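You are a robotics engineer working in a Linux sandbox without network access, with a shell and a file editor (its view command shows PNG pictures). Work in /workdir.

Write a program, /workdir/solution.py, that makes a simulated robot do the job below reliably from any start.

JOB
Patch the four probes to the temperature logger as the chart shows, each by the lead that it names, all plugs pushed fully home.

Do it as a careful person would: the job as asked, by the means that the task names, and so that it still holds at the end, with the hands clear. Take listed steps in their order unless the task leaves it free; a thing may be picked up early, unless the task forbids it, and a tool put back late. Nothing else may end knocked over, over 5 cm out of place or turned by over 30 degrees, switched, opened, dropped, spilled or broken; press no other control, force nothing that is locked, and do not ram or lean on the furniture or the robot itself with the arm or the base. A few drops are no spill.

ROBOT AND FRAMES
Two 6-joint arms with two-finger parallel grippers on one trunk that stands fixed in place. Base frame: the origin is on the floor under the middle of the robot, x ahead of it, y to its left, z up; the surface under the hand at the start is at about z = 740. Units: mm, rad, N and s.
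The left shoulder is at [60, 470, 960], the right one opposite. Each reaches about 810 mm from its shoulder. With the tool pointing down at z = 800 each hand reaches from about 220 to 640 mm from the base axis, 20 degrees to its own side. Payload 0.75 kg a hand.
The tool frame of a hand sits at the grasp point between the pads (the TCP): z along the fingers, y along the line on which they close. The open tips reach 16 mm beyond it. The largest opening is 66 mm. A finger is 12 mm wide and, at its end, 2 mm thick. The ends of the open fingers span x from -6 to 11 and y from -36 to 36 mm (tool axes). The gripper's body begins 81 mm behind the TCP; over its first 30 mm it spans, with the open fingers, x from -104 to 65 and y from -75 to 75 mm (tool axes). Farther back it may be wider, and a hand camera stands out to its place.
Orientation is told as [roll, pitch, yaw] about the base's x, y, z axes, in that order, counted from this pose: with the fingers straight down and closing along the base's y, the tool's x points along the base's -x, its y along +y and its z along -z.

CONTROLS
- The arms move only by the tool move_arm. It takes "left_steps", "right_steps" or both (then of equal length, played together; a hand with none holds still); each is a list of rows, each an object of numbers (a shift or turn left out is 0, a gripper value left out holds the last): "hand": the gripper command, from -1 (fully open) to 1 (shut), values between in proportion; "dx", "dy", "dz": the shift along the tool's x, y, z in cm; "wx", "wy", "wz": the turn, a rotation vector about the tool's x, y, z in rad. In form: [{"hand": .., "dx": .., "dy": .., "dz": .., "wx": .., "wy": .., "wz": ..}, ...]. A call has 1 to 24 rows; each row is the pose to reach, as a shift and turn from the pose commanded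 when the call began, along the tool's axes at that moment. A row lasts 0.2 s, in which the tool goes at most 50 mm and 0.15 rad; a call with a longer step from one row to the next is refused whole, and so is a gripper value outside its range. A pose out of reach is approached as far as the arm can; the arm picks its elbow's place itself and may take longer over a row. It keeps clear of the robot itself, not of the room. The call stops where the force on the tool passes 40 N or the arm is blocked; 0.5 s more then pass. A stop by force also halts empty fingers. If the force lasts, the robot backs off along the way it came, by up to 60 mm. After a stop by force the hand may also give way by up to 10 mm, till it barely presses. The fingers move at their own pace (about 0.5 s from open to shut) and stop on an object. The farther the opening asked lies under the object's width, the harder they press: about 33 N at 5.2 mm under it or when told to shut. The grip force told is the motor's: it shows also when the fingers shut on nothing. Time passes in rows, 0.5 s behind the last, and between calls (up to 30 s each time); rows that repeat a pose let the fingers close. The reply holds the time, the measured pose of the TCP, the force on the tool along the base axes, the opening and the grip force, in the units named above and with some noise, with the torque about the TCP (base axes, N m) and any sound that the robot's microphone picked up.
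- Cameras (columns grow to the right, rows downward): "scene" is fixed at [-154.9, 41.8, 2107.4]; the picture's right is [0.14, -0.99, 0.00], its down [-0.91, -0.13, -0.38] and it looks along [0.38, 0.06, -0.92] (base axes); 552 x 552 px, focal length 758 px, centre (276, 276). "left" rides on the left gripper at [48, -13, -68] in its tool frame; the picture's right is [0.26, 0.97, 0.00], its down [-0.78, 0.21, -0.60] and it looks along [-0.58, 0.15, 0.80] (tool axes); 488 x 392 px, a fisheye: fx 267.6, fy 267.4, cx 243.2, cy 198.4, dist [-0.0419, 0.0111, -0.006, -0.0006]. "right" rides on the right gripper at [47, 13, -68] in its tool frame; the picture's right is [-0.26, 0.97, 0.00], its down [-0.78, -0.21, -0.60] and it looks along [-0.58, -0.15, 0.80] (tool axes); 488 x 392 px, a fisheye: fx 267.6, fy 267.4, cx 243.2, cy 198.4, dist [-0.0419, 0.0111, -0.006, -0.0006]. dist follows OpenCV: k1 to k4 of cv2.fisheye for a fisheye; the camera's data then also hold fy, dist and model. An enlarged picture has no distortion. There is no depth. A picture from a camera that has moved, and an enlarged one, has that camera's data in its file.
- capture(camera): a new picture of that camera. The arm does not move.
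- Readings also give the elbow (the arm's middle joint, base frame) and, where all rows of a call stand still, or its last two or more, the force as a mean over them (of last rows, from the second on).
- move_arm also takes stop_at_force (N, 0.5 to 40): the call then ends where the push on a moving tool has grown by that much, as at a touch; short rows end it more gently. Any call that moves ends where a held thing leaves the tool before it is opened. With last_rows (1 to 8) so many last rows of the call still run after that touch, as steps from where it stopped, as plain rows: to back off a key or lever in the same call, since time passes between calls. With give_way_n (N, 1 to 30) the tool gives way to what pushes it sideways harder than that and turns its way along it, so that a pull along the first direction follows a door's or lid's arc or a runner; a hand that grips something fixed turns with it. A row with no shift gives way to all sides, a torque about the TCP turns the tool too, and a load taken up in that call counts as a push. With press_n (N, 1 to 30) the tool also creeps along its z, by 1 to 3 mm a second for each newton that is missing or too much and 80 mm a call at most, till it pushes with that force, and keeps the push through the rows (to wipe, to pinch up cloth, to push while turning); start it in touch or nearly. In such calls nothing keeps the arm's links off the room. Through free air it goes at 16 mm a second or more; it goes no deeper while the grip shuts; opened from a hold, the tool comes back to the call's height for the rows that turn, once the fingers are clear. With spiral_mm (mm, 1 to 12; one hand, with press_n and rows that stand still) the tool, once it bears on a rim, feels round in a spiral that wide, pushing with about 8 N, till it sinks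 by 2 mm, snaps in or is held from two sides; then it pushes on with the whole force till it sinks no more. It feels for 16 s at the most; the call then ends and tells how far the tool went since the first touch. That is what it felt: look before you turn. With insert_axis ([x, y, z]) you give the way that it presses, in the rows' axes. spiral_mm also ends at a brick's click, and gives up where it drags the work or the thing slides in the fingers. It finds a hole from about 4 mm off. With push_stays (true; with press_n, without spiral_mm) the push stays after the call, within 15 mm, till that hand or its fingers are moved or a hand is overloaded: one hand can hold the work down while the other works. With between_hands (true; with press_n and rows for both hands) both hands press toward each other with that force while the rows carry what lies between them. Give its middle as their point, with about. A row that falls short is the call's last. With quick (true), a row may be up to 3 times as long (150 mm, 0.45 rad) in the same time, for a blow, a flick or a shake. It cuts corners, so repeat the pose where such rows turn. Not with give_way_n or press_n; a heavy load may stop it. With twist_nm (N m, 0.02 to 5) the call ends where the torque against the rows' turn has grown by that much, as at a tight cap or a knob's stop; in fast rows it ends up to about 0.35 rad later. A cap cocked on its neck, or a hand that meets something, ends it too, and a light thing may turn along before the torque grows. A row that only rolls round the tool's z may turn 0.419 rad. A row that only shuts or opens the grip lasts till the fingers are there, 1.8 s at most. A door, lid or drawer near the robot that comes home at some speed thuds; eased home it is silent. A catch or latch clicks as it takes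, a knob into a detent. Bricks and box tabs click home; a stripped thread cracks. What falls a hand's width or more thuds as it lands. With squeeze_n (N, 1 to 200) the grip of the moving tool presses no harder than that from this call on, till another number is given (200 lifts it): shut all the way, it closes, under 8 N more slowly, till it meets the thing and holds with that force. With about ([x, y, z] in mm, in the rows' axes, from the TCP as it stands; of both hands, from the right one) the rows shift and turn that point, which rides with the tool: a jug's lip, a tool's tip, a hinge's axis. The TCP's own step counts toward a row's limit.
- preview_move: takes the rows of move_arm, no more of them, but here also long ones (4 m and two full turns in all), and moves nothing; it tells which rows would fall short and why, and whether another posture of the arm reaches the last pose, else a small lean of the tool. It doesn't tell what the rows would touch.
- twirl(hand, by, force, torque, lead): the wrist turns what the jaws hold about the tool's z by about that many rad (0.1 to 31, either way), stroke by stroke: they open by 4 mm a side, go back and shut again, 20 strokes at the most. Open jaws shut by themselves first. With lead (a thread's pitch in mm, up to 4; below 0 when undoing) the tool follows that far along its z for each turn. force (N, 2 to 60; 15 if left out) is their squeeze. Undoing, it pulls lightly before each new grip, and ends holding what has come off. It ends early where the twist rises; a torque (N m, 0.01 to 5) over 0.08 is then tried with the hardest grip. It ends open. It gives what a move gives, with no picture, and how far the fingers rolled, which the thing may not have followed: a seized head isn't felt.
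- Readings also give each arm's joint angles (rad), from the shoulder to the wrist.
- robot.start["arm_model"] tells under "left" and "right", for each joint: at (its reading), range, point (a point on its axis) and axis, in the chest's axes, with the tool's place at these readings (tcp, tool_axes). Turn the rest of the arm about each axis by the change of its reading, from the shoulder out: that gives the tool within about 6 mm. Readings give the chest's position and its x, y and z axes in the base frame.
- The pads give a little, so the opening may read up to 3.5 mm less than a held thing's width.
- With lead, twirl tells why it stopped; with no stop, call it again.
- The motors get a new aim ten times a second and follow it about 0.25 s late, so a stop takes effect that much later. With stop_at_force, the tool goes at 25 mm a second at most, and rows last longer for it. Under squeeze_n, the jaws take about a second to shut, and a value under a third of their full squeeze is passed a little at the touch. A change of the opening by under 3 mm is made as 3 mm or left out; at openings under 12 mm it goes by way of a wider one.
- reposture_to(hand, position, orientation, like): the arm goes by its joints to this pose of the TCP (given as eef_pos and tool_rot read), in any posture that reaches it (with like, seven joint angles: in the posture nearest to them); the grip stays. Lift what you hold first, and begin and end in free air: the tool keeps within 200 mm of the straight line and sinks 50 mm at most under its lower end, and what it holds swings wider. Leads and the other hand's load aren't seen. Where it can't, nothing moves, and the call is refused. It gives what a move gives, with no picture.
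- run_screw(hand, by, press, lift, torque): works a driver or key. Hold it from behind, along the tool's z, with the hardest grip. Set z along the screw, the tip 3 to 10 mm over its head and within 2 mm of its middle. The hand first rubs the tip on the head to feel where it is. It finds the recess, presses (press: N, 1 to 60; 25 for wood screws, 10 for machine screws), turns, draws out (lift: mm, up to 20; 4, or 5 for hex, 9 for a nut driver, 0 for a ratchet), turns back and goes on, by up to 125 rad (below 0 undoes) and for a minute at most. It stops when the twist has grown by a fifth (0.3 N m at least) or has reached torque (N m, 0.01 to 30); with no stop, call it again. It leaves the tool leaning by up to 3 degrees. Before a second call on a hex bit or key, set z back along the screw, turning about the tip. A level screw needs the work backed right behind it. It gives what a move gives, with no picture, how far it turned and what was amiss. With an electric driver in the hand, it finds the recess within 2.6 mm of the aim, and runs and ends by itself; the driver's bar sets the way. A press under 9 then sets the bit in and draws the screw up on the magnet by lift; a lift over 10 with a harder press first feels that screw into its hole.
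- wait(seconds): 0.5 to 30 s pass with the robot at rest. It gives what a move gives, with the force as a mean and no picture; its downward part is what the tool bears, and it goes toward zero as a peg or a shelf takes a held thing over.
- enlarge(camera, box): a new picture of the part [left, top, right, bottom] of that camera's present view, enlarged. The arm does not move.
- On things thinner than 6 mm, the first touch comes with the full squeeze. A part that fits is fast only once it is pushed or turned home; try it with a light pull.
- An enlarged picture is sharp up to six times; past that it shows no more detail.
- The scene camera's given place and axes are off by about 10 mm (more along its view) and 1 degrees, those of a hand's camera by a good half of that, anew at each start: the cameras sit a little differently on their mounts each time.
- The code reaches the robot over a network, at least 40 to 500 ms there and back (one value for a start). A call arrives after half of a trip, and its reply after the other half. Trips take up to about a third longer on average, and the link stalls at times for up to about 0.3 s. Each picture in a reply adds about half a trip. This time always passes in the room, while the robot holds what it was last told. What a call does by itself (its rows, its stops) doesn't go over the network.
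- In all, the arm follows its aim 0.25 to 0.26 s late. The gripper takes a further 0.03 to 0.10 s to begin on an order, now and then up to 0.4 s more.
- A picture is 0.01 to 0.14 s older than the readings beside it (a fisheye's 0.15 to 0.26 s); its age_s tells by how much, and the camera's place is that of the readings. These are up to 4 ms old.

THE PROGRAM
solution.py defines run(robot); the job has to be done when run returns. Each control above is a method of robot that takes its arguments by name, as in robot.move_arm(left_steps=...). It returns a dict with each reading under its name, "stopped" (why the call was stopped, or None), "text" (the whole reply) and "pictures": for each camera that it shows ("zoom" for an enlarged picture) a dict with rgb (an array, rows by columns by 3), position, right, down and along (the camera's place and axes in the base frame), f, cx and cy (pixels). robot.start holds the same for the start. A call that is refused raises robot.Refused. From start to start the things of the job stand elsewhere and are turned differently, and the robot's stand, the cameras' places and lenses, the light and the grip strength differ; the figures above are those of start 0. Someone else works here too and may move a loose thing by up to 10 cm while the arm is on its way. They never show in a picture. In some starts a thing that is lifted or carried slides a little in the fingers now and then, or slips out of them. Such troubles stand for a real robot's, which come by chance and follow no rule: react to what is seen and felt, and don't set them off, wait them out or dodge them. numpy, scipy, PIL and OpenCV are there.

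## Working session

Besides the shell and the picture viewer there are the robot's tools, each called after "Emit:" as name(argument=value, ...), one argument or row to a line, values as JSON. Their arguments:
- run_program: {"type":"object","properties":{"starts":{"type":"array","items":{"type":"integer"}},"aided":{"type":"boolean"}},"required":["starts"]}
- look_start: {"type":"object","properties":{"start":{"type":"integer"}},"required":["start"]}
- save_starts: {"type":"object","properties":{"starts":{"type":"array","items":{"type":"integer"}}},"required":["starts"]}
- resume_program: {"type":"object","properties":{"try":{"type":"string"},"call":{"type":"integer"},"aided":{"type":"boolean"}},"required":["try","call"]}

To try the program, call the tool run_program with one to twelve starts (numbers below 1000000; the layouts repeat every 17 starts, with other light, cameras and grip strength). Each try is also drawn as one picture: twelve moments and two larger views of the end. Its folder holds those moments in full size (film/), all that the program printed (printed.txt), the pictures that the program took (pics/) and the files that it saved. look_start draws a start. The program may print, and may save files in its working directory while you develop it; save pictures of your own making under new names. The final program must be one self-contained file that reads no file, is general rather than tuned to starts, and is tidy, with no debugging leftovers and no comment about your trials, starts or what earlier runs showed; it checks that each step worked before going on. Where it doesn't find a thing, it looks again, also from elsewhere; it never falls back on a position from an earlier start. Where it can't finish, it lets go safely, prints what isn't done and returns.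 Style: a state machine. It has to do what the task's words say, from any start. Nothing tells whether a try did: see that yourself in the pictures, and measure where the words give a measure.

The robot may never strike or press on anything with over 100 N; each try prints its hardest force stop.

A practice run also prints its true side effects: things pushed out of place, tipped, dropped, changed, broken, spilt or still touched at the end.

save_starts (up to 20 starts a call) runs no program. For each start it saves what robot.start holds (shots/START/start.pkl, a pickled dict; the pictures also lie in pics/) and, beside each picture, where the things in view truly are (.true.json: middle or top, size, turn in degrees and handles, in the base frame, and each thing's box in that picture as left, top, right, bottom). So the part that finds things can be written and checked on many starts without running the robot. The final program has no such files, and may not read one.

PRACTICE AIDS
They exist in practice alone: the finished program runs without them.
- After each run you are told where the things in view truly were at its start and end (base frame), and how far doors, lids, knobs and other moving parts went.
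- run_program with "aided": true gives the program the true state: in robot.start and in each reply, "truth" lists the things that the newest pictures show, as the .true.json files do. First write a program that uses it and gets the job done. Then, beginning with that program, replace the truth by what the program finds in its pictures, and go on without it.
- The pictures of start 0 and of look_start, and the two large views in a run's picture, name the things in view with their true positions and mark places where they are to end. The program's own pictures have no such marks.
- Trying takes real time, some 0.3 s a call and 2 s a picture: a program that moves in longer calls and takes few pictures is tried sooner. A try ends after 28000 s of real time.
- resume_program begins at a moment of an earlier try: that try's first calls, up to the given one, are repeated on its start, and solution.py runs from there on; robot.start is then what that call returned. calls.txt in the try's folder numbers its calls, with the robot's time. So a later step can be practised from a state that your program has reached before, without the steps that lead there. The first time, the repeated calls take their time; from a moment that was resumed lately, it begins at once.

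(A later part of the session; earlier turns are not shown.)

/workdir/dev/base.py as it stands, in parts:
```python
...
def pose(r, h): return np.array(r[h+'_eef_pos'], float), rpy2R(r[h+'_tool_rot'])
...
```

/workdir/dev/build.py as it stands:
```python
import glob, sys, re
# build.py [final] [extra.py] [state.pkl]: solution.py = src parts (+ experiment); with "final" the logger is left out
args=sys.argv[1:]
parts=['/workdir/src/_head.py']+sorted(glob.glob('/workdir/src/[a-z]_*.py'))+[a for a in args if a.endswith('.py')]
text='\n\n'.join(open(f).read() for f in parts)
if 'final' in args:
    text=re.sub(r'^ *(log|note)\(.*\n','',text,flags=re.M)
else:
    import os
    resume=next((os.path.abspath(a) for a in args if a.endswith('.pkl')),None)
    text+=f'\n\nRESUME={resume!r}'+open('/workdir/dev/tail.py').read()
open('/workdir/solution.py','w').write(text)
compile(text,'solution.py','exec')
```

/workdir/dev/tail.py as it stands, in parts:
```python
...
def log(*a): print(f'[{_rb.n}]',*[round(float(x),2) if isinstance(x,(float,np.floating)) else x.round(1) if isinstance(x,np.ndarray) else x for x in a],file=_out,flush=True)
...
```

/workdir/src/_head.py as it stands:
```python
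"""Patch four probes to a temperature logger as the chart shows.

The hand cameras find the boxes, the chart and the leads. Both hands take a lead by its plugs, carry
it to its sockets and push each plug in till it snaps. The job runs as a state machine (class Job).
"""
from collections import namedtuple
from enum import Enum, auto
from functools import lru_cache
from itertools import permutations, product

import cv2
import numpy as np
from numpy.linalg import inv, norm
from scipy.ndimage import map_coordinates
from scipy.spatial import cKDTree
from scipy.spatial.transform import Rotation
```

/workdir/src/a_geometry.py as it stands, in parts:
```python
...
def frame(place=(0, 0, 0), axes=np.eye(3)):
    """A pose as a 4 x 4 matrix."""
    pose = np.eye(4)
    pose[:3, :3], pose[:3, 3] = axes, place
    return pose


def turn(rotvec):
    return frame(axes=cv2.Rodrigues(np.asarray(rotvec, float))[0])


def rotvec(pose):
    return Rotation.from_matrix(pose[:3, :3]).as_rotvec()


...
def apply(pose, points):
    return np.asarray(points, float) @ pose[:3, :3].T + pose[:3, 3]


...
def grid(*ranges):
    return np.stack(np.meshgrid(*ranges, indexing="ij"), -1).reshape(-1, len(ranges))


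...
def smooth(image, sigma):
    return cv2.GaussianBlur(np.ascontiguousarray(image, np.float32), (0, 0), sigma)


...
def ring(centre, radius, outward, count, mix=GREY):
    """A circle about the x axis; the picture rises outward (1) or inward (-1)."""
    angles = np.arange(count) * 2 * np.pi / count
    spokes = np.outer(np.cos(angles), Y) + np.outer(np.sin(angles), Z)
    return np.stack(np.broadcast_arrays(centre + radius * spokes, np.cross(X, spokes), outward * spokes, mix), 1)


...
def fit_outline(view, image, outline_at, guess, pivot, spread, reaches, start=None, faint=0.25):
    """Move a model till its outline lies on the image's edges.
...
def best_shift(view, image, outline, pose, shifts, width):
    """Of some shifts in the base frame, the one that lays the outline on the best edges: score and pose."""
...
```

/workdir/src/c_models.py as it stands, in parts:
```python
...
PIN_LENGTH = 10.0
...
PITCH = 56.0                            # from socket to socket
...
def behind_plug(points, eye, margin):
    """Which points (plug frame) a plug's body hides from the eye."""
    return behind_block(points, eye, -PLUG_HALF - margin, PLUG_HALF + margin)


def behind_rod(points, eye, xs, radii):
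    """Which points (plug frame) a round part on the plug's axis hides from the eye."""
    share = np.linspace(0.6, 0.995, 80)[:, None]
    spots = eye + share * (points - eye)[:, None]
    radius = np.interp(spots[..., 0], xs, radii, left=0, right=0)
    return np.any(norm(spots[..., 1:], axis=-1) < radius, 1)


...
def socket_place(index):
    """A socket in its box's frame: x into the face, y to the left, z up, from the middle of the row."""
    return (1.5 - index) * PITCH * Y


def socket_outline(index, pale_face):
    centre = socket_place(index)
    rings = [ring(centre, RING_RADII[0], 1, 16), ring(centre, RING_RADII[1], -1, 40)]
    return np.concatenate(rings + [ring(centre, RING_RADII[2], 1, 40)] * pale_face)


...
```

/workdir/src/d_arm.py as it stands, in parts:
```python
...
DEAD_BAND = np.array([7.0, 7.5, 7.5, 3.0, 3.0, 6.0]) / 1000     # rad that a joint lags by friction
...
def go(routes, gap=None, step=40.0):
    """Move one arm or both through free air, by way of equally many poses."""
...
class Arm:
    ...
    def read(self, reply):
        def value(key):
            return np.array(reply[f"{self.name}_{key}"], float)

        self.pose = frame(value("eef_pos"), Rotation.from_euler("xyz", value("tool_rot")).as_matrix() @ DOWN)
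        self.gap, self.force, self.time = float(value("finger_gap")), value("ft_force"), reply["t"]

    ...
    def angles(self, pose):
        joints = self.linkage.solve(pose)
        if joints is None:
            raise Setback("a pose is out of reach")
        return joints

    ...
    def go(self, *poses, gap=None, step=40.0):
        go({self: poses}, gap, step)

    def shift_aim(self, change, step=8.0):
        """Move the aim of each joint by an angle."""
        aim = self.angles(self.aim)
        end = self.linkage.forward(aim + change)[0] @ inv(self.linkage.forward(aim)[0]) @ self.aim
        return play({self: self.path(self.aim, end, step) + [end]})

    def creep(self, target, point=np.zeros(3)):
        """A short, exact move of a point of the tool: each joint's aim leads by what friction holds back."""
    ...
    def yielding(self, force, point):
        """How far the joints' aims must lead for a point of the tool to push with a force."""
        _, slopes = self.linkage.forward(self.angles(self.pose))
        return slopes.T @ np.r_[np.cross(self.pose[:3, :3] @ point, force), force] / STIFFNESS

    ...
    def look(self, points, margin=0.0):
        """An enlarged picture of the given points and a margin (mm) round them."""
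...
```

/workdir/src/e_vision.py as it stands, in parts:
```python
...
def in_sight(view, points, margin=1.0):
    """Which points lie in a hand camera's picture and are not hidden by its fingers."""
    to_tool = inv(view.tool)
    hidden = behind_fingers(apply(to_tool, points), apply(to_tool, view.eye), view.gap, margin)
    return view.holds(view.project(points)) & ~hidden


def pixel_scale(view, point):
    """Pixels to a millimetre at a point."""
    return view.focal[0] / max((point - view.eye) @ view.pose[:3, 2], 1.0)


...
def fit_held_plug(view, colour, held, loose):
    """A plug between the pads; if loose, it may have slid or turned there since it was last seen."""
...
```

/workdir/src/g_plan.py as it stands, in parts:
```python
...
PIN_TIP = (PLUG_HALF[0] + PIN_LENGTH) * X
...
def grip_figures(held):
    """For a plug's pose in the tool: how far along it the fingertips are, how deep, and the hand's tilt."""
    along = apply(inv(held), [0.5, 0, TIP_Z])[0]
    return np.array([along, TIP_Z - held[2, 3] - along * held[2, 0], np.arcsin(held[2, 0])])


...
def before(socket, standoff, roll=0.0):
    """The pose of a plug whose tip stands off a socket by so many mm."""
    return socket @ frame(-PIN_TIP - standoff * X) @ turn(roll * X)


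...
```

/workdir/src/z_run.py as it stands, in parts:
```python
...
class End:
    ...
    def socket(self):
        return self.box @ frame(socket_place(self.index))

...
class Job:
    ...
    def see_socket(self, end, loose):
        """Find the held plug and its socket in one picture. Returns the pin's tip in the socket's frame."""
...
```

```bash
cd /workdir; grep -E "PUSH|press|seated|SETBACK|fingers " runs/016_start5/debug.txt | cut -c1-120 | head -130
```

```text
[2] fingers left 1.0 [ 45.1  -9.2 -67.8]
[3] fingers right 0.97 [ 40.7   8.8 -72. ]
[85] PUSH the green plug for socket 4 of the probe box
[86] press 3 1 [ 2.6  0.1 -0.2] [-5.5  3.5  1.2] None None
[87] press 5.62 3 [ 3.8  0.2 -0.1] [-11.    7.3   1.8] None None
[88] press 6.8 6 [ 5.1  0.3 -0.4] [-13.8   7.    1.2] None None
[89] press 8.07 10 [ 6.5  0.2 -0.5] [-16.4   6.9   1. ] None None
[90] press 9.48 14 [ 7.7 -0.  -0.5] [-21.    4.9  -0.7] None None
[91] press 10.0 18 [ 8.  -0.  -0.5] [-24.7   7.4  -1.6] None None
[92] press 10.0 22 [11.5 -0.1 -0.7] [-22.7   1.8  -4.1] snap None
[93] press 11.46 0 [11.5  0.  -1.1] [ 0.2 -0.6  1.4] None None
[97] seated 11.13
[117] SETBACK the green plug for socket 2 of the logger does not line up with its socket
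[127] PUSH the green plug for socket 2 of the logger
[128] press 3 1 [ 3.7 -0.7  0.7] [ -9.  -10.1   0.8] None None
[129] press 6.73 3 [ 5.  -1.  -1.3] [-11.9 -11.7   1.3] None None
[130] press 8.02 6 [ 6.7 -1.1 -1.3] [-16.5 -12.9   1. ] None None
[131] press 9.72 10 [ 7.5 -1.5 -1.7] [-14.6  -5.7   1.2] None None
[132] press 10.0 14 [ 7.8 -1.7 -1.7] [-20.6  -6.2   1. ] None None
[133] press 10.0 18 [ 8.3 -1.9 -1.9] [-24.   -6.6  -0.6] None None
[134] press 10.0 22 [ 8.6 -2.1 -1.9] [-28.3  -8.2  -0.8] None None
[135] press 10.0 26 [ 8.6 -0.7 -1.7] [ 2.4  0.9 -0.7] None stopped in row 4 (right hand): the arm was blocked; the comma
[136] SETBACK the green plug for socket 2 of the logger did not go home
[149] PUSH the green plug for socket 2 of the logger
[150] press 3 1 [ 4.1 -2.  -0.6] [-8.9 -9.4  2.1] None None
[151] press 7.11 3 [ 4.7 -0.8 -1.4] [-9.4 -8.   2.3] None None
[152] press 7.75 6 [ 5.6 -0.8 -1.6] [-13.8  -9.8  -0.3] None None
[153] press 8.64 10 [ 7.3 -1.1 -1.5] [-18.1 -11.2   1.1] None None
[154] press 10.0 14 [ 7.7 -1.3 -1.7] [-16.8  -2.5   0.9] None None
[155] press 10.0 18 [ 8.3 -1.5 -1.7] [-21.1  -3.5  -1.2] None None
[156] press 10.0 22 [12.2 -1.7 -2. ] [-22.5  -2.1  -4.3] snap None
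[157] press 12.24 0 [12.2 -0.6 -1.6] [-1.7 -3.1  0. ] None None
[161] seated 10.21
[200] PUSH the blue plug for socket 3 of the probe box
[201] press 3 1 [2.5 0.4 0.6] [-6.2  5.3  2. ] None None
[202] press 5.53 3 [ 3.6  0.3 -0.7] [-6.6  4.   0.3] None None
[203] press 6.6 6 [ 4.3  0.4 -0.3] [-11.6   5.   -1.1] None None
[204] press 7.34 10 [ 5.6  0.6 -0.6] [-14.1   3.2  -1.7] None None
[205] press 8.61 14 [ 6.9  0.4 -0.6] [-20.7   7.   -1.7] None None
[206] press 9.94 18 [ 7.5  0.5 -0.5] [-24.2   6.   -2.1] None None
[207] press 10.0 22 [11.4  0.6 -0.5] [-23.    2.2  -6. ] snap None
[208] press 11.44 0 [11.4  0.8 -0.8] [ 0.8 -0.1  0.1] None None
[212] seated 10.45
[224] PUSH the blue plug for socket 4 of the logger
[225] press 3 1 [ 4.  -0.9  1.4] [-7.  -5.7  1.2] None None
[226] press 7.01 3 [ 4.7 -0.   0.4] [-11.   -6.8   1.7] None None
[227] press 7.73 6 [ 6.6 -1.1 -2. ] [-12.2  -4.7  -0.8] None None
[228] press 9.56 10 [ 8.1 -1.1 -2. ] [-17.1  -6.8  -1.3] None None
[229] press 10.0 14 [ 8.4 -1.2 -2.2] [-20.9  -7.2  -2.8] None None
[230] press 10.0 18 [ 8.7 -1.4 -2.2] [-23.5  -6.4  -2.5] None None
[231] press 10.0 22 [ 9.4 -1.5 -2.1] [-29.8  -8.1  -3.6] None None
[232] press 10.0 26 [ 9.8 -1.7 -2.1] [-32.7  -7.8  -5.1] None None
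[233] press 10.0 30 [10.2 -2.  -2. ] [-33.4  -5.4  -4.1] None None
[234] press 10.21 0 [10.2 -0.9 -2. ] [3.2 3.1 2.6] None None
[235] SETBACK the blue plug for socket 4 of the logger did not go home
[246] PUSH the blue plug for socket 4 of the logger
[247] press 3 1 [ 4.5 -0.4  0.7] [-7.4 -6.4  2.2] None None
[248] press 7.51 3 [ 6.  -0.9 -1.8] [-10.3  -6.8  -0.6] None None
[249] press 9.03 6 [ 7.4 -1.1 -1.6] [-10.8  -4.8   0.3] None None
[250] press 10.0 10 [ 8.  -1.1 -2.1] [-18.9  -6.9  -0.5] None None
[251] press 10.0 14 [ 8.4 -1.3 -2.2] [-17.2  -2.5  -1.8] None None
[252] press 10.0 18 [ 8.8 -1.4 -2.1] [-23.6  -6.   -2. ] None None
[253] press 10.0 22 [ 9.2 -1.6 -2.1] [-30.4  -8.7  -3.8] None None
[254] press 10.0 26 [ 9.6 -1.9 -2.1] [-29.4  -2.9  -3.8] None None
[255] press 10.0 30 [10.1 -2.1 -2. ] [-33.4  -4.   -3.3] None None
[256] press 10.13 0 [10.4 -0.7 -1.9] [-0.6  0.1  2.6] None None
[257] SETBACK the blue plug for socket 4 of the logger did not go home
[268] PUSH the blue plug for socket 4 of the logger
[269] press 3 1 [3.7 0.  1.1] [-6.2 -5.3  0.8] None None
[270] press 6.68 3 [ 5.3  0.1 -0.9] [-9.5 -6.3  0.9] None None
[271] press 8.35 6 [ 7.  -0.6 -1.5] [-10.3  -2.7   0.4] None None
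[272] press 9.97 10 [ 8.1 -0.9 -1.8] [-17.9  -7.2  -0.8] None None
[273] press 10.0 14 [ 8.4 -1.1 -1.8] [-20.3  -4.5  -0.6] None None
[274] press 10.0 18 [ 8.8 -1.2 -2. ] [-24.8  -6.4  -1.3] None None
[275] press 10.0 22 [ 9.2 -1.4 -1.9] [-27.3  -5.4  -3.1] None None
[276] press 10.0 26 [ 9.6 -1.7 -1.9] [-30.   -4.   -3.2] None None
[277] press 10.0 30 [10.1 -1.9 -1.7] [-31.2  -1.1  -2.5] None None
[278] press 10.09 0 [10.3 -0.4 -1.6] [-0.3 -1.5  1.1] None None
[279] SETBACK the blue plug for socket 4 of the logger did not go home
[298] PUSH the blue plug for socket 4 of the logger
[299] press 3 1 [ 3.2 -0.5  0.3] [-6.7 -5.8  0.4] None None
[300] press 6.15 3 [ 5.3 -1.  -0.9] [-7.  -3.8  1.2] None None
[301] press 8.26 6 [ 6.7 -1.4 -0.9] [-15.   -8.    1.8] None None
[302] press 9.73 10 [ 7.7 -1.4 -0.9] [-19.4  -8.4   1.5] None None
[303] press 10.0 14 [ 8.  -1.5 -0.9] [-22.3  -7.5   1.1] None None
[304] press 10.0 18 [ 8.6 -2.  -1. ] [-26.3  -8.    0.6] None None
[305] press 10.0 22 [ 9.1 -2.1 -1.1] [-29.5  -8.3  -0.3] None None
[306] press 10.0 26 [ 9.5 -2.  -1. ] [-31.   -5.5  -1. ] None None
[307] press 10.0 30 [ 9.9 -2.1 -1. ] [-34.   -5.7  -2. ] None None
[308] press 9.9 0 [12.7 -1.  -1.5] [ 3.9  3.2 -0.1] snap None
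[309] SETBACK the blue plug for socket 4 of the logger did not go home
[320] PUSH the blue plug for socket 4 of the logger
[321] press 3 1 [ 3.5 -0.5  1.4] [-7.  -5.6  0.9] None None
[322] press 6.54 3 [ 4.9 -0.9 -1.1] [-9.3 -5.3 -1. ] None None
[323] press 7.88 6 [ 6.6 -1.1 -1.1] [-10.   -5.5   0.8] None None
[324] press 9.63 10 [ 7.6 -1.4 -1.4] [-18.6  -7.7   0.9] None None
[325] press 10.0 14 [ 8.  -1.5 -1.5] [-20.5  -4.9   0.2] None None
[326] press 10.0 18 [ 8.6 -1.8 -1.3] [-26.8  -7.4  -0.7] None None
[327] press 10.0 22 [ 8.9 -2.  -1.3] [-27.4  -5.8  -1.7] None None
[328] press 10.0 26 [ 9.2 -2.  -1.4] [-30.6  -4.8  -1.6] None None
[329] press 10.0 30 [12.6 -2.2 -1. ] [-30.1  -3.   -7. ] snap None
[330] press 12.57 0 [12.5 -1.2 -1.4] [-2.9 -3.4  0.8] None None
[334] seated 10.18
[373] PUSH the yellow plug for socket 1 of the probe box
[374] press 3 1 [ 3.2 -0.5  0.6] [-6.4  1.3  0.8] None None
[375] press 6.18 3 [ 4.   0.3 -0.5] [-10.1   2.9   0.2] None None
[376] press 7.03 6 [ 5.5  0.4 -0.6] [-10.8   2.    0.3] None None
[377] press 8.54 10 [ 6.6  0.4 -0.7] [-18.5   2.5   0.1] None None
[378] press 9.61 14 [ 7.2  0.6 -0.6] [-23.5   3.9  -0.4] None None
[379] press 10.0 18 [ 7.6  0.6 -0.7] [-21.8   0.8  -2. ] None None
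[380] press 10.0 22 [ 9.9  0.6 -0.7] [-23.2   2.5  -5.5] None None
[381] press 10.0 26 [11.3  0.8 -0.4] [-27.9   1.9  -6.9] snap None
[382] press 11.29 0 [11.1  0.8 -0.7] [-2.7  1.9  0.6] None None
[386] seated 10.57
[420] PUSH the yellow plug for socket 3 of the logger
[421] press 3 1 [ 2.8 -2.6 -1. ] [-6.8 -7.5  1.8] None None
[422] press 5.78 3 [ 4.4 -2.9 -0.7] [-10.4  -8.2   1.7] None None
[423] press 7.44 6 [ 5.5 -0.8 -1.7] [-11.8  -6.3  -1.5] None None
[424] press 8.53 10 [ 7.1 -1.2 -1.9] [-15.1  -5.5  -1.3] None None
[425] press 10.0 14 [ 7.7 -1.5 -1.9] [-17.4  -4.   -0.5] None None
[426] press 10.0 18 [ 8.2 -1.6 -1.9] [-19.6  -2.6  -0.9] None None
[427] press 10.0 22 [ 8.8 -1.7 -2.1] [-28.5  -8.2  -3. ] None None
[428] press 10.0 26 [ 9.3 -1.9 -2. ] [-31.6  -7.7  -3.4] None None
[429] press 10.0 30 [ 9.3 -0.5 -1.8] [2.1 3.1 0.9] None stopped in row 4 (right hand): the arm was blocked; the commande
[430] SETBACK the yellow plug for socket 3 of the logger did not go home
[441] PUSH the yellow plug for socket 3 of the logger
[442] press 3 1 [ 4.3 -0.8  1.7] [-8.3 -6.9  2.3] None None
[443] press 7.33 3 [ 5.  -0.6 -1.4] [-9.1 -6.8 -0.4] None None
[444] press 8.0 6 [ 7.  -0.9 -1.7] [-12.5  -6.2   0.7] None None
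[445] press 9.97 10 [ 7.9 -1.  -2.1] [-20.2 -10.2  -0.6] None None
```

View /workdir/runs/016_start11/film.png

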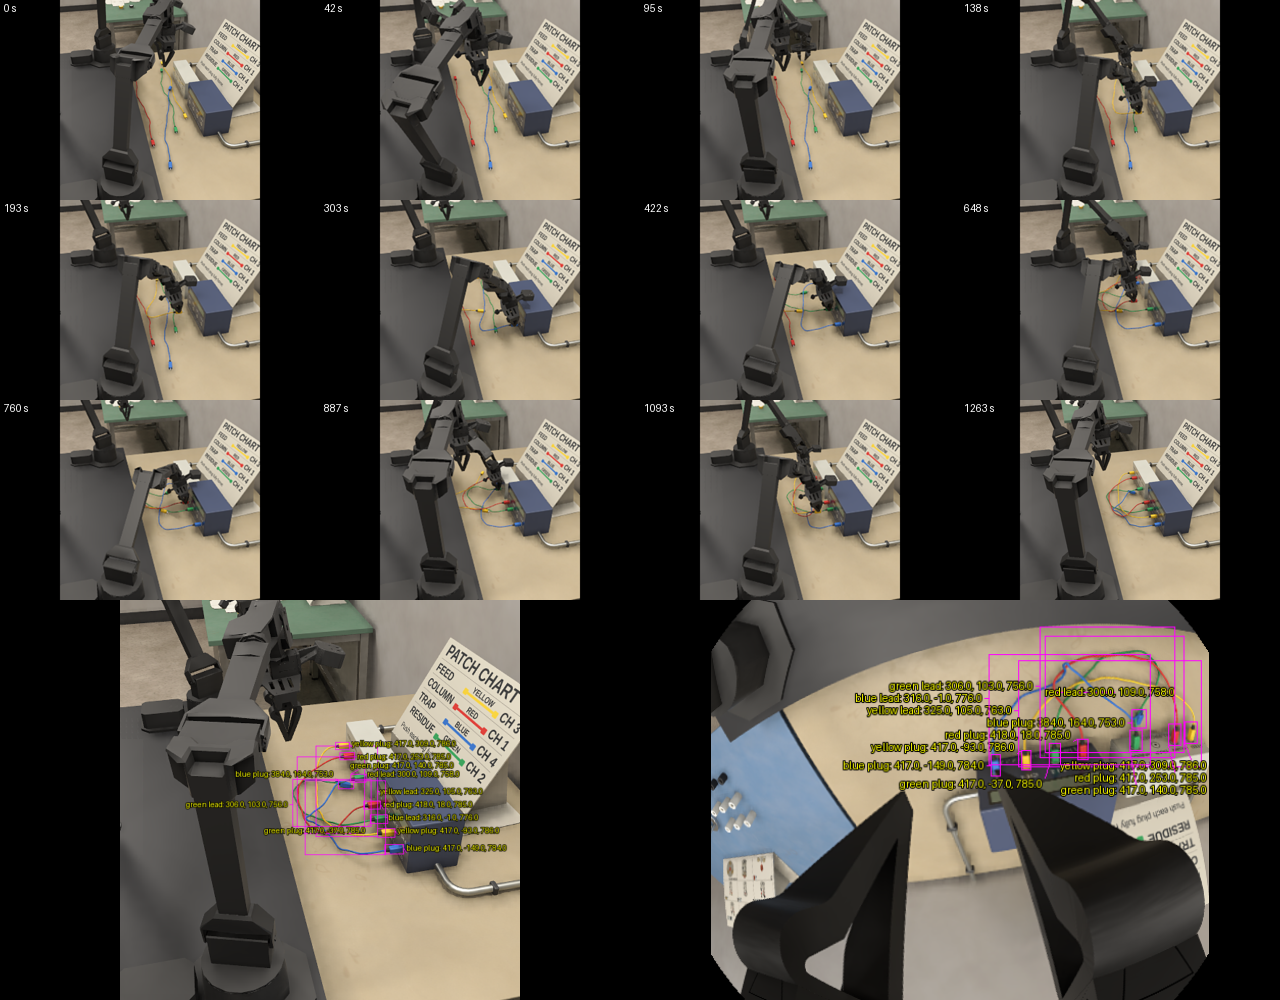

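```bash
cd /workdir && ls runs/016_start5/states | grep -E "push|align" | sort -n | tr '\n' ' '; cat > dev/exp7.py <<'EOF'
def measure(job,end,tag):
    arm=end.arm
    view=arm.look(np.r_[apply(end.socket, grid([0],[-PITCH,PITCH],[0])),[apply(end.plug,-PIN_TIP)]],14)
    near=[i for i in range(4) if abs(i-end.index)==1]
    plug=fit_held_plug(view,end.colour,end.held@turn(end.twist*X),False).pose
    img=100*np.log(smooth(view.rgb,0.8)+30); eye=apply(inv(plug),view.eye)
    outline=np.concatenate([socket_outline(i,end.pale) for i in near+[end.index]])
    def at(pose):
        p=apply(pose,outline[:,0]); l=apply(inv(plug),p)
        return outline[in_sight(view,p,0.5)&~(behind_plug(l,eye,.4)|behind_rod(l,eye,(15,25.4),(2.9,2.9)))]
    steps=np.arange(-6,6.1,1.)
    _,start=best_shift(view,img,at(end.box),end.box,grid(steps,steps,steps),0.8*pixel_scale(view,end.socket[:3,3]))
    f=fit_outline(view,img,at,end.box,end.socket,[.03]*3+[6]*3,(5,4,3,2,1.5,1.5),start)
    s=f.pose@frame(socket_place(end.index)); rel=inv(s)@plug
    log('  see',tag,'tip',apply(rel,PIN_TIP),'pitch,yaw',np.degrees([-rel[2,0],rel[1,0]]),'box moved',apply(inv(end.socket),s[:3,3]),np.degrees(rotvec(inv(end.socket)@s)),'fig',grip_figures(inv(view.tool)@plug)*[1,1,57.3],f.found.mean())

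def trial(job,end,pitch,yaw,fy,fz,recentre=True,look=False):
    arm=end.arm
    tilt=frame(PIN_TIP)@turn(np.radians([0,pitch,yaw]))@frame(-PIN_TIP)
    job.see_socket(end,True)
    for standoff in (6,3,3,3,3):
        arm.creep(before(end.socket,standoff,end.roll)@tilt@inv(end.held),apply(end.held,PIN_TIP))
        tip=job.see_socket(end,False)
        if tip[0]>-5.5 and norm(tip[1:])<1.0: break
    axes,point=end.socket[:3,:3],apply(end.held,PIN_TIP); axis=axes[:,0]
    start,rest=arm.pose,arm.angles(arm.aim)-arm.lag-arm.angles(arm.pose)
    side=np.zeros(2)
    def now(): return apply(inv(end.socket)@end.plug,PIN_TIP)
    def press(reach,force,sf=(0,0)):
        base=frame(axes@(np.r_[reach,side]-tip))@start
        wanted=arm.angles(base); travel=wanted-arm.angles(frame(-3*axis)@base)
        lead=0.8*DEAD_BAND*np.clip(travel/0.002,-1,1)*np.sign(force)
        return arm.shift_aim(wanted+rest+lead+arm.yielding(axes@np.r_[force,sf],point)-arm.angles(arm.aim),4)
    res=None; depth=tip[0]
    for force in (1,3,6,8,10,12,14,16,18,20,22,24,26,28,30):
        r=press(min(max(depth,0)+3,PIN_LENGTH),force,(fy,fz) if force>=6 else (0,0)); depth=now()[0]
        if recentre and force==6: side=now()[1:]
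        log('  press',force,now(),arm.force,r.get('heard'),r['stopped'] and 'STOP')
        if 'snap' in str(r.get('heard')): res=force; break
        if r['stopped']: break
        if look and force in (3,12,20): measure(job,end,force)
    print((pitch,yaw,fy,fz,recentre),'->',res,end='; '); log('RESULT',pitch,yaw,fy,fz,recentre,'->',res)
    if r['stopped']: rest=np.zeros(6)
    press(depth,0)
    if look: measure(job,end,'rest')
    for force in (-2,-5,-8,-11,-14,-17,-20,-24,-28):
        r=press(now()[0]-2,force)
        log('  pull',force,now(),arm.force,r.get('heard'))
        if now()[0]<5: break
    press(-8,0); press(-12,0)

def resumed(job):
    end=job.end
    end.arm.go(frame(-8*end.socket[:3,0])@end.arm.aim,step=4)
    trial(job,end,0,0,0,0,False,True)
    for v in ((0,0,0,0),(3,0,0,0),(-3,0,0,0),(0,3,0,0),(0,-3,0,0),(0,0,4,0),(0,0,-4,0),(0,0,0,3),(0,0,0,-3),(0,0,0,0)):
        trial(job,end,*v)
EOF
python3 dev/build.py dev/exp7.py runs/016_start5/states/224_push.pkl; sed -n 222,227p runs/016_start5/calls.txt | cut -c1-150
```

```text
72_align.pkl 85_push.pkl 100_align.pkl 120_align.pkl 127_push.pkl 140_align.pkl 149_push.pkl 193_align.pkl 200_push.pkl 215_align.pkl 224_push.pkl 239_align.pkl 246_push.pkl 261_align.pkl 268_push.pkl 283_align.pkl 298_push.pkl 313_align.pkl 320_push.pkl 366_align.pkl 373_push.pkl 411_align.pkl 420_push.pkl 434_align.pkl 441_push.pkl 455_align.pkl 462_push.pkl 476_align.pkl 487_push.pkl 501_align.pkl 518_push.pkl 222 254.8 s enlarge
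223 255.9 s move_arm
224 256.0 s enlarge
225 257.7 s move_arm
226 259.1 s move_arm
227 260.5 s move_arm
```

Emit:
resume_program(
  try="016_start5",
  call=224,
  aided=true,
)

```text
start 5: the program ran to its end; ended at 641 s after 334 calls; force stops 2, the hardest at 40 N; side effects: blue lead b is still touched; picture: runs/017_start5/film.png
truly, at the start (base frame, mm): yellow lead middle [411.0, 170.0, 743.0]; yellow plug middle [342.0, 432.0, 747.0], turned -44.0 degrees; yellow plug middle [468.0, -92.0, 747.0], turned -30.0 degrees; red lead middle [268.0, 173.0, 743.0]; red plug middle [252.0, 442.0, 747.0], turned -156.0 degrees; red plug middle [285.0, -97.0, 747.0], turned -130.0 degrees; blue lead middle [410.0, 115.0, 744.0]; blue plug middle [418.0, 380.0, 747.0], turned -110.0 degrees; blue plug middle [388.0, -151.0, 747.0], turned 174.0 degrees; green lead middle [386.0, 55.0, 744.0]; green plug middle [353.0, 322.0, 747.0], turned 14.0 degrees; green plug middle [418.0, -211.0, 747.0], turned -106.0 degrees; patch chart middle [720.0, 179.0, 903.0], turned -85.0 degrees
truly, at the end (base frame, mm): yellow lead middle [411.0, 170.0, 743.0]; yellow plug middle [342.0, 432.0, 747.0], turned -32.0 degrees; yellow plug middle [468.0, -92.0, 747.0], turned -33.0 degrees; red lead middle [256.0, 171.0, 743.0]; red plug middle [252.0, 442.0, 747.0], turned 119.0 degrees; red plug middle [284.0, -98.0, 747.0], turned 177.0 degrees; blue lead middle [345.0, 22.0, 759.0]; blue plug middle [467.0, 197.0, 785.0], turned 23.0 degrees; blue plug middle [443.0, -150.0, 781.0], turned 10.0 degrees; green lead middle [331.0, 60.0, 763.0]; green plug middle [467.0, 141.0, 785.0], turned -167.0 degrees; green plug middle [467.0, -37.0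, 786.0], turned 0.0 degrees; patch chart middle [720.0, 179.0, 903.0], turned -85.0 degrees
(0, 0, 0, 0, False) -> None; (0, 0, 0, 0, True) -> None; (3, 0, 0, 0, True) -> None; (-3, 0, 0, 0, True) -> 18; (0, 3, 0, 0, True) -> None; (0, -3, 0, 0, True) -> None; (0, 0, 4, 0, True) -> 28; (0, 0, -4, 0, True) -> None; (0, 0, 0, 3, True) -> 30; (0, 0, 0, -3, True) -> 20; (0, 0, 0, 0, True) -> 30;
```

```bash
cd /workdir && grep -E "see|RESULT" runs/017_start5/debug.txt | cut -c1-190; grep -E "pull" runs/017_start5/debug.txt | sed -n 1,30p | cut -c1-100;  grep -E "held" runs/017_start5/debug.txt | awk 'NR%4==1' | cut -c1-100
```

```text
[235]   see 3 tip [ 4.2  0.3 -0.2] pitch,yaw [-0.3 -0.3] box moved [ 1.3 -0.6 -0.7] [0.  0.1 0.1] fig [-2.3  2.6 12.8] 0.86
[240]   see 12 tip [ 7.  -0.4 -1.8] pitch,yaw [ 1.2 -0. ] box moved [ 1.5 -1.2 -0.9] [-0.1  0.1  0. ] fig [-2.2  2.5 14.2] 1.0
[245]   see 20 tip [ 7.5 -0.3 -1.6] pitch,yaw [1.1 0. ] box moved [ 1.9 -1.3 -1.5] [-0.5  0.2  0.1] fig [-2.2  2.4 14.3] 0.93
[250] RESULT 0 0 0 0 False -> None
[252]   see rest tip [ 9.9 -0.4 -2.7] pitch,yaw [ 2.8 -0.3] box moved [ 1.9 -0.3 -1.5] [-0.6  0.1 -0. ] fig [-2.   2.  16.2] 0.97
[286] RESULT 0 0 0 0 True -> None
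[316] RESULT 3 0 0 0 True -> None
[340] RESULT -3 0 0 0 True -> 18
[368] RESULT 0 3 0 0 True -> None
[392] RESULT 0 -3 0 0 True -> None
[423] RESULT 0 0 4 0 True -> 28
[455] RESULT 0 0 -4 0 True -> None
[486] RESULT 0 0 0 3 True -> 30
[516] RESULT 0 0 0 -3 True -> 20
[550] RESULT 0 0 0 0 True -> 30
[253]   pull -2 [11.9 -0.7 -1.7] [ 9.3  5.4 -0.4] None
[254]   pull -5 [11.7 -0.5 -1.6] [10.3  3.1 -1.3] None
[255]   pull -8 [11.6 -0.4 -1.5] [ 9.3 -0.9 -2.2] None
[256]   pull -11 [11.6 -0.3 -1.5] [15.6  1.9 -3.3] None
[257]   pull -14 [11.6 -0.1 -1.3] [21.9  5.2 -0.8] None
[258]   pull -17 [-29.9  28.   -7.4] [0.6 1.4 1.2] None
[288]   pull -2 [12.  -0.6 -2.2] [8.3 4.6 0.4] None
[289]   pull -5 [11.9 -0.5 -2.2] [ 7.4  1.5 -0.5] None
[290]   pull -8 [11.9 -0.4 -2.2] [13.5  4.  -1.4] None
[291]   pull -11 [11.9 -0.4 -2.1] [17.3  4.2  0.1] None
[292]   pull -14 [11.5 -0.3 -2.1] [14.5 -0.6  1.7] None
[293]   pull -17 [-29.7  26.5  -8.5] [-1.2  0.   1.5] None
[318]   pull -2 [-2.   0.9 -6.9] [ 8.1  6.4 -3.3] None
[342]   pull -2 [12.8 -0.7 -1.3] [ 9.4  5.7 -0.4] None
[343]   pull -5 [12.7 -0.4 -1.2] [12.   5.   0.4] None
[344]   pull -8 [11.8 -0.3 -1.4] [8.9 0.4 0.3] None
[345]   pull -11 [ 9.6 -0.1 -1.3] [15.2  5.2  1.6] None
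[346]   pull -14 [-22.5  19.2  -7.1] [2.  0.8 1.4] pop
[370]   pull -2 [-0.7  1.1  0.4] [ 6.7  5.2 -2.1] None
[394]   pull -2 [ 9.3 -1.1 -1.4] [7.7 5.1 0. ] None
[395]   pull -5 [ 9.  -1.  -1.4] [ 7.1  1.1 -0.7] None
[396]   pull -8 [-8.3 12.1 -3.4] [3.  2.1 0.1] None
[425]   pull -2 [12.5 -0.5 -1.3] [6.4 4.1 0.7] None
[426]   pull -5 [12.3 -0.3 -1.2] [ 9.1  2.3 -1. ] None
[427]   pull -8 [12.2 -0.2 -1.2] [13.2  4.4 -0.4] None
[428]   pull -11 [11.4 -0.4 -1.4] [15.6  5.2  1.7] None
[429]   pull -14 [-21.1  21.5  -5.8] [0.6 2.4 2.4] pop
[457]   pull -2 [ 7.1 -0.6 -0.8] [ 8.   5.7 -1.5] None
[458]   pull -5 [-6.   2.3 -4.5] [ 0.  -0.8 -1.6] None
[488]   pull -2 [12.4 -0.4 -0.2] [6.3 3.9 0.7] None
[226] held [-2.2 -0.4 13.7] [-2.2  2.8 12.8] -0.02 12.9 0.69 0.97
[261] held [-2.1 -0.4 13.8] [-2.1  2.6 13.4] -0.02 12.9 0.68 0.97
[269] held [-2.  -0.4 13.8] [-1.9  2.7 13.6] -0.02 12.9 0.66 0.99
[300] held [-2.  -0.4 13.8] [-1.9  2.6 13.1] -0.02 12.9 0.61 0.93
[325] held [-1.6 -0.4 13.5] [-1.5  2.8 14.1] -0.02 12.9 0.72 1.0
[349] held [-1.8 -0.4 13.9] [-1.7  2.6 14.2] -0.01 12.9 0.71 1.0
[375] held [-1.4 -0.4 13.6] [-1.2  2.7 15.2] -0.02 12.9 0.61 1.0
[403] held [-1.2 -0.4 13.7] [-1.   2.6 17.2] -0.02 12.9 0.66 1.0
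[432] held [-1.2 -0.4 13.9] [-1.   2.4 17.6] -0.01 12.9 0.77 1.0
[440] held [-1.1 -0.5 13.7] [-0.8  2.5 18. ] -0.02 12.9 0.72 1.0
[465] held [-1.1 -0.5 13.9] [-0.8  2.4 19.3] -0.02 12.9 0.75 1.0
[496] held [-0.9 -0.5 14. ] [-0.6  2.2 19.9] -0.01 12.9 0.76 1.0
[504] held [-0.6 -0.5 13.7] [-0.3  2.4 20.4] -0.02 12.9 0.74 1.0
[529] held [-0.7 -0.5 13.9] [-0.4  2.2 20.9] -0.02 12.9 0.76 1.0
```

```bash
cd /workdir && grep -c STOP runs/017_start5/debug.txt; grep STOP runs/017_start5/debug.txt | cut -c1-100; cat > dev/pushes.py <<'EOF'
import sys,re,glob
for run in sys.argv[1:]:
  for d in sorted(glob.glob(f'/workdir/runs/{run}_*')):
    L=open(d+'/debug.txt').read().split('\n'); print(d[-10:],[l[l.find('fingers'):] for l in L if '] fingers' in l])
    for i,l in enumerate(L):
        if 'PUSH' in l:
            j=i+1; snap=None; f=None
            while j<len(L) and re.search(r'\] (press|held|ring)',L[j]) :
                if 'press' in L[j]:
                    m=re.search(r'press \S+ (\S+)',L[j]); 
                    if m.group(1)!='0': f=m.group(1)
                    if 'snap' in L[j]: snap=m.group(1)
                j+=1
            pre=next(x for x in L[i::-1] if '] held' in x); post=[x for x in L[i:j] if '] held' in x]; ring=[x for x in L[i:j] if '] ring' in x]
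            fig=lambda s: re.findall(r'\[[^\]]*\]',s)[2]
            seat=next((x.split()[-1] for x in L[j:j+5] if 'seated' in x),'')
            w=l.split(); print('  ',w[0],w[3][:3],w[7],w[10][:3],'max',f,'snap',snap,fig(pre),post and fig(post[-1]),ring and ring[-1][ring[-1].find('tip'):ring[-1].find(' F')],seat[:5])
EOF
python3 dev/pushes.py 016 | cut -c1-150
```

```text
3
[316]   press 28 [ 5.4  1.4 -0.2] [ 1.8  2.  -1.1] None STOP
[368]   press 30 [4.9 1.4 5.8] [ 2.8  2.3 -0.5] None STOP
[455]   press 26 [ 8.8 -0.9 -0.9] [1.4 1.9 1.5] None STOP
016_start0 ['fingers left 0.99 [ 38.9 -10.9 -62.1]', 'fingers right 0.87 [ 44.    7.4 -70.8]', 'fingers right 1.0 [ 43.9   7.5 -70.8]']
   [122] blu 4 log max 30 snap None [-1.9  3.7 15.7] [-1.5  3.6 18.4] tip [ 8.7 -0.3 -3.3] [-0.3  2.9 -0.1] 
   [143] blu 4 log max 30 snap 30 [-1.5  3.8 18.2] [-1.2  3.6 20.6] tip [12.3 -0.6 -2.3] [-0.8  2.9  0.5] 11.37
   [219] gre 4 pro max 14 snap 14 [-2.7  2.9 16. ] [-2.6  2.7 17.1] tip [10.9  0.2 -1.5] [0.5 1.7 0.2] 9.91
   [261] gre 2 log max 22 snap None [ 1.3  3.  15.1] [ 1.5  2.8 16.9] tip [ 9.5 -0.6 -3. ] [-0.5  2.3  0.6] 
   [311] gre 2 log max 22 snap None [ 1.3  2.8 13.4] [ 1.5  3.  13.5] tip [3.5 3.2 2.7] [0.  0.5 1.1] 
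   [334] gre 2 log max 22 snap None [ 1.4  2.8 13.4] [ 1.7  2.5 14.9] tip [11.2 -0.7 -3.5] [-0.2  1.6 -0.4] 
   [353] gre 2 log max 22 snap None [ 1.2  2.6 13.4] [ 1.6  2.5 14.9] tip [11.2 -0.1 -3.4] [-0.4  1.7 -0.1] 
   [395] gre 2 log max 22 snap None [ 1.3  2.6 13.5] [ 1.7  2.4 15.9] tip [10.8 -0.7 -3.1] [-0.3  2.3  0.3] 
   [447] red 2 pro max 18 snap 18 [-0.8  4.4 15.5] [-0.5  4.1 17.5] tip [10.6  0.1 -1.4] [-0.   2.2 -0.5] 9.93
   [495] red 1 log max 22 snap None [-0.9  4.1 16.5] [-0.6  4.3 16.3] tip [ 2.5  2.  -2.9] [-0.5  0.6 -0.3] 
   [514] red 1 log max 18 snap 18 [-0.6  4.2 16.4] [-0.4  4.1 17.2] tip [12.1 -0.1 -2.5] [ 0.2  0.9 -0.1] 10.59
   [573] yel 1 pro max 30 snap None [-0.7  1.9 20.9] [-1.   1.4 19.4] tip [ 3.3 -1.2  1.9] [ 0.5 -0.8 -1.4] 
   [594] yel 1 pro max 30 snap None [-0.7  3.5 14.3] [-0.5  3.6 14. ] tip [ 8.3 -0.8 -0.6] [ 0.6  0.  -1.3] 
   [625] yel 1 pro max 10 snap None [-0.5  2.5 16.6] [-0.3  2.7 16.8] tip [ 2.2 -4.5  1.1] [-0.3 -0.3 -0.7] 
   [644] yel 1 pro max 22 snap 22 [-0.5  3.  15.6] [-0.3  2.8 16.7] tip [10.5  0.  -1.9] [-0.   1.1 -0.3] 8.81
   [668] yel 3 log max 26 snap None [-2.5  4.1 13.7] [-2.6  3.8 15.6] tip [10.2 -0.5 -2.8] [-0.6  2.6  0.1] 
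   [688] yel 3 log max 26 snap None [-2.5  4.  13. ] [-2.5  3.7 13.9] tip [10.3 -0.6 -3.1] [-0.4  1.6  0.2] 
   [708] yel 3 log max 18 snap 18 [-2.4  3.9 13.8] [-2.4  3.7 12.3] tip [14.4 -0.3 -2.7] [-0.  -0.8 -0.2] 11.15
   [745] blu 3 pro max 14 snap 14 [-0.2  2.9 16.2] [-0.1  2.4 17.3] tip [10.7 -0.1 -1.3] [-0.1  1.   0.2] 9.88
16_start11 ['fingers left 1.0 [ 49.3 -10.  -77.7]', 'fingers right 0.93 [ 54.8  17.  -66.6]']
   [87] yel 1 pro max 30 snap None [-1.1  1.9 17.7] [-1.3  1.6 19.3] tip [10.8  0.9 -2.2] [ 0.2  2.1 -0.1] 
   [152] blu 3 pro max 26 snap 26 [-5.6  1.  17.9] [-5.7  0.5 20.7] tip [12.9  1.3 -2.5] [-0.   3.1  0.3] 10.38
   [175] blu 4 log max 22 snap 22 [-1.3  2.6 19. ] [-1.1  2.3 21.2] tip [12.5 -0.7 -2.1] [0.1 2.4 0.2] 10.51
   [242] gre 2 log max 22 snap 22 [ 0.6  3.  19.2] [ 1.1  3.  21.3] tip [12.1 -0.9 -1.8] [0.1 2.  0.1] 10.44
   [284] gre 4 pro max 26 snap 26 [-5.8  1.7 16.8] [-5.1  1.9 19.3] [] 
   [361] red 2 pro max 26 snap 26 [-1.1  2.4 14.7] [-0.8  2.1 17.1] tip [11.9  0.7 -2.8] [0.2 2.5 0. ] 10.21
   [442] red 1 log max 22 snap None [ 0.5  3.2 22. ] [ 0.9  3.3 23.6] tip [ 8.  -0.2 -0.9] [-0.6  1.6  1.2] 
   [461] red 1 log max 18 snap 18 [ 0.7  3.2 23.4] [ 0.6  3.  21.7] tip [12.2 -0.3 -1. ] [-0.2 -1.9 -0.1] 9.7
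   [528] gre 4 pro max 26 snap 26 [-1.4  1.9 17.4] [-1.1  1.6 18.7] tip [12.3  0.9 -2.3] [-0.   1.1 -0.1] 10.14
   [583] yel 1 pro max 30 snap None [-2.3 -0.1 17.5] [13.4 -4.8 13.5] tip [ 4.6  0.9 -2.9] [ 0.1 -4.3  1.2] 
   [637] yel 1 pro max 30 snap None [-1.7  1.5 17.1] [-1.3  1.8 18.9] tip [ 9.4  0.1 -1.2] [ 0.3  2.  -0.2] 
   [669] yel 1 pro max 22 snap 22 [-2.1  1.2 23.1] [-1.9  1.  25.3] tip [12.5  0.6 -1.9] [0.2 2.  0.5] 10.56
   [723] yel 3 log max 22 snap 22 [-0.3  3.5 27. ] [ 0.1  3.5 28.7] tip [12.9 -0.6 -1.3] [-0.4  1.9  0. ] 10.69
016_start3 ['fingers left 1.0 [ 40.2 -15.5 -69.5]', 'fingers right 0.93 [ 40.7  10.8 -60.4]']
   [91] blu 3 pro max 18 snap 18 [ 0.4  3.4 16.2] [ 0.6  3.  17.8] tip [12.   0.4 -2.3] [-0.1  1.4 -0.2] 10.12
   [112] blu 4 log max 14 snap 14 [-2.8  0.7 14.1] [-2.5  0.8 15. ] tip [9.7 0.5 0.2] [ 0.1  0.7 -0.3] 9.51
   [159] yel 1 pro max 30 snap 0 [-3.6  2.3 18.6] [-2.9  2.3 22.6] tip [12.3  0.4 -2.4] [ 0.   4.3 -0.5] 
   [181] yel 1 pro max 30 snap 30 [-3.3  2.1 21.9] [-2.5  2.  25.5] tip [12.   0.1 -2. ] [-0.1  3.6 -0.3] 10.18
   [211] yel 3 log max 18 snap 18 [-2.3  3.  17.9] [-2.3  2.6 19.5] tip [11.1 -0.4 -0.6] [-0.5  2.   0.1] 9.94
   [259] red 2 pro max 18 snap 18 [-3.9  2.7 18.5] [-3.9  2.4 19.8] tip [12.8  0.2 -2.4] [ 0.2  1.6 -0.4] 10.41
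   [310] red 1 log max 18 snap 18 [-2.7  2.9 18.2] [-2.2  3.  16.8] tip [10.9  0.3  0. ] [-0.3 -1.2  0.1] 9.51
   [360] gre 4 pro max 22 snap 22 [-0.4  2.7 14. ] [ 0.3  2.5 17.2] tip [11.3  0.5 -2.8] [ 0.1  2.9 -0.1] 10.14
   [382] gre 2 log max 14 snap 14 [-3.7  4.  16.5] [-3.5  4.  17. ] tip [10.6 -0.4  0. ] [-0.4  0.8 -0.4] 9.77
016_start5 ['fingers left 1.0 [ 45.1  -9.2 -67.8]', 'fingers right 0.97 [ 40.7   8.8 -72. ]']
   [85] gre 4 pro max 22 snap 22 [-0.5  3.2 15.6] [-0.3  2.8 18.1] tip [11.6 -0.2 -2.4] [ 0.3  2.4 -0.1] 11.13
   [127] gre 2 log max 26 snap None [-1.3  2.2 17. ] [-1.2  1.9 18.5] tip [ 8.6 -0.9 -2.7] [-0.4  2.7 -0.4] 
   [149] gre 2 log max 22 snap 22 [-1.2  2.1 18.3] [-1.1  1.9 19.2] tip [12.1 -1.  -2.2] [-0.3  1.1  0. ] 10.21
   [200] blu 3 pro max 22 snap 22 [-1.5  2.6 15. ] [-1.2  2.2 18.3] tip [11.7  0.1 -2.2] [ 0.1  3.  -0.1] 10.45
   [224] blu 4 log max 30 snap None [-2.1  2.8 13.1] [-1.8  2.4 15.7] tip [10.1 -0.8 -3.3] [-0.2  2.7 -0.6] 
   [246] blu 4 log max 30 snap None [-2.   2.5 15.1] [-1.5  2.4 17.8] tip [10.2 -0.4 -3.1] [-0.2  3.4 -0.4] 
   [268] blu 4 log max 30 snap None [-1.8  2.3 17.2] [-1.2  2.2 20.1] tip [ 9.8 -0.6 -3. ] [-0.4  3.5 -0.3] 
   [298] blu 4 log max 30 snap 0 [-1.5  2.2 20.1] [-1.2  2.  23. ] tip [12.5 -1.1 -3. ] [-0.1  2.9 -0.4] 
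   [320] blu 4 log max 30 snap 30 [-1.5  2.  22.3] [-1.2  1.7 25.2] tip [12.2 -1.2 -3. ] [-0.1  3.6  0.1] 10.18
   [373] yel 1 pro max 26 snap 26 [-1.   3.2 15.8] [-1.   2.7 18.5] tip [11.6  0.1 -2. ] [ 0.2  2.7 -0.6] 10.57
   [420] yel 3 log max 30 snap None [-1.2  0.9 14.4] [-0.9  1.  16.9] tip [ 9.1 -0.5 -2.8] [-0.4  2.8  0.4] 
   [441] yel 3 log max 30 snap None [-1.   0.9 16.5] [-0.9  0.7 18.6] tip [ 9.4 -0.2 -2.8] [-0.5  3.1 -0. ] 
   [462] yel 3 log max 30 snap None [-0.6  1.1 18.8] [-1.   0.4 20.8] tip [ 9.7 -0.3 -2.3] [-0.3  2.5 -0.1] 
   [487] yel 3 log max 30 snap None [-0.9  0.6 20.5] [-1.1  0.3 22. ] tip [ 9.9 -0.2 -2.1] [-0.6  1.7 -0.2] 
   [518] yel 3 log max 30 snap 30 [-0.8  0.6 22.2] [-0.8  0.3 23.2] tip [12.2 -0.4 -2.8] [-0.8  1.6  1.2] 9.74
```

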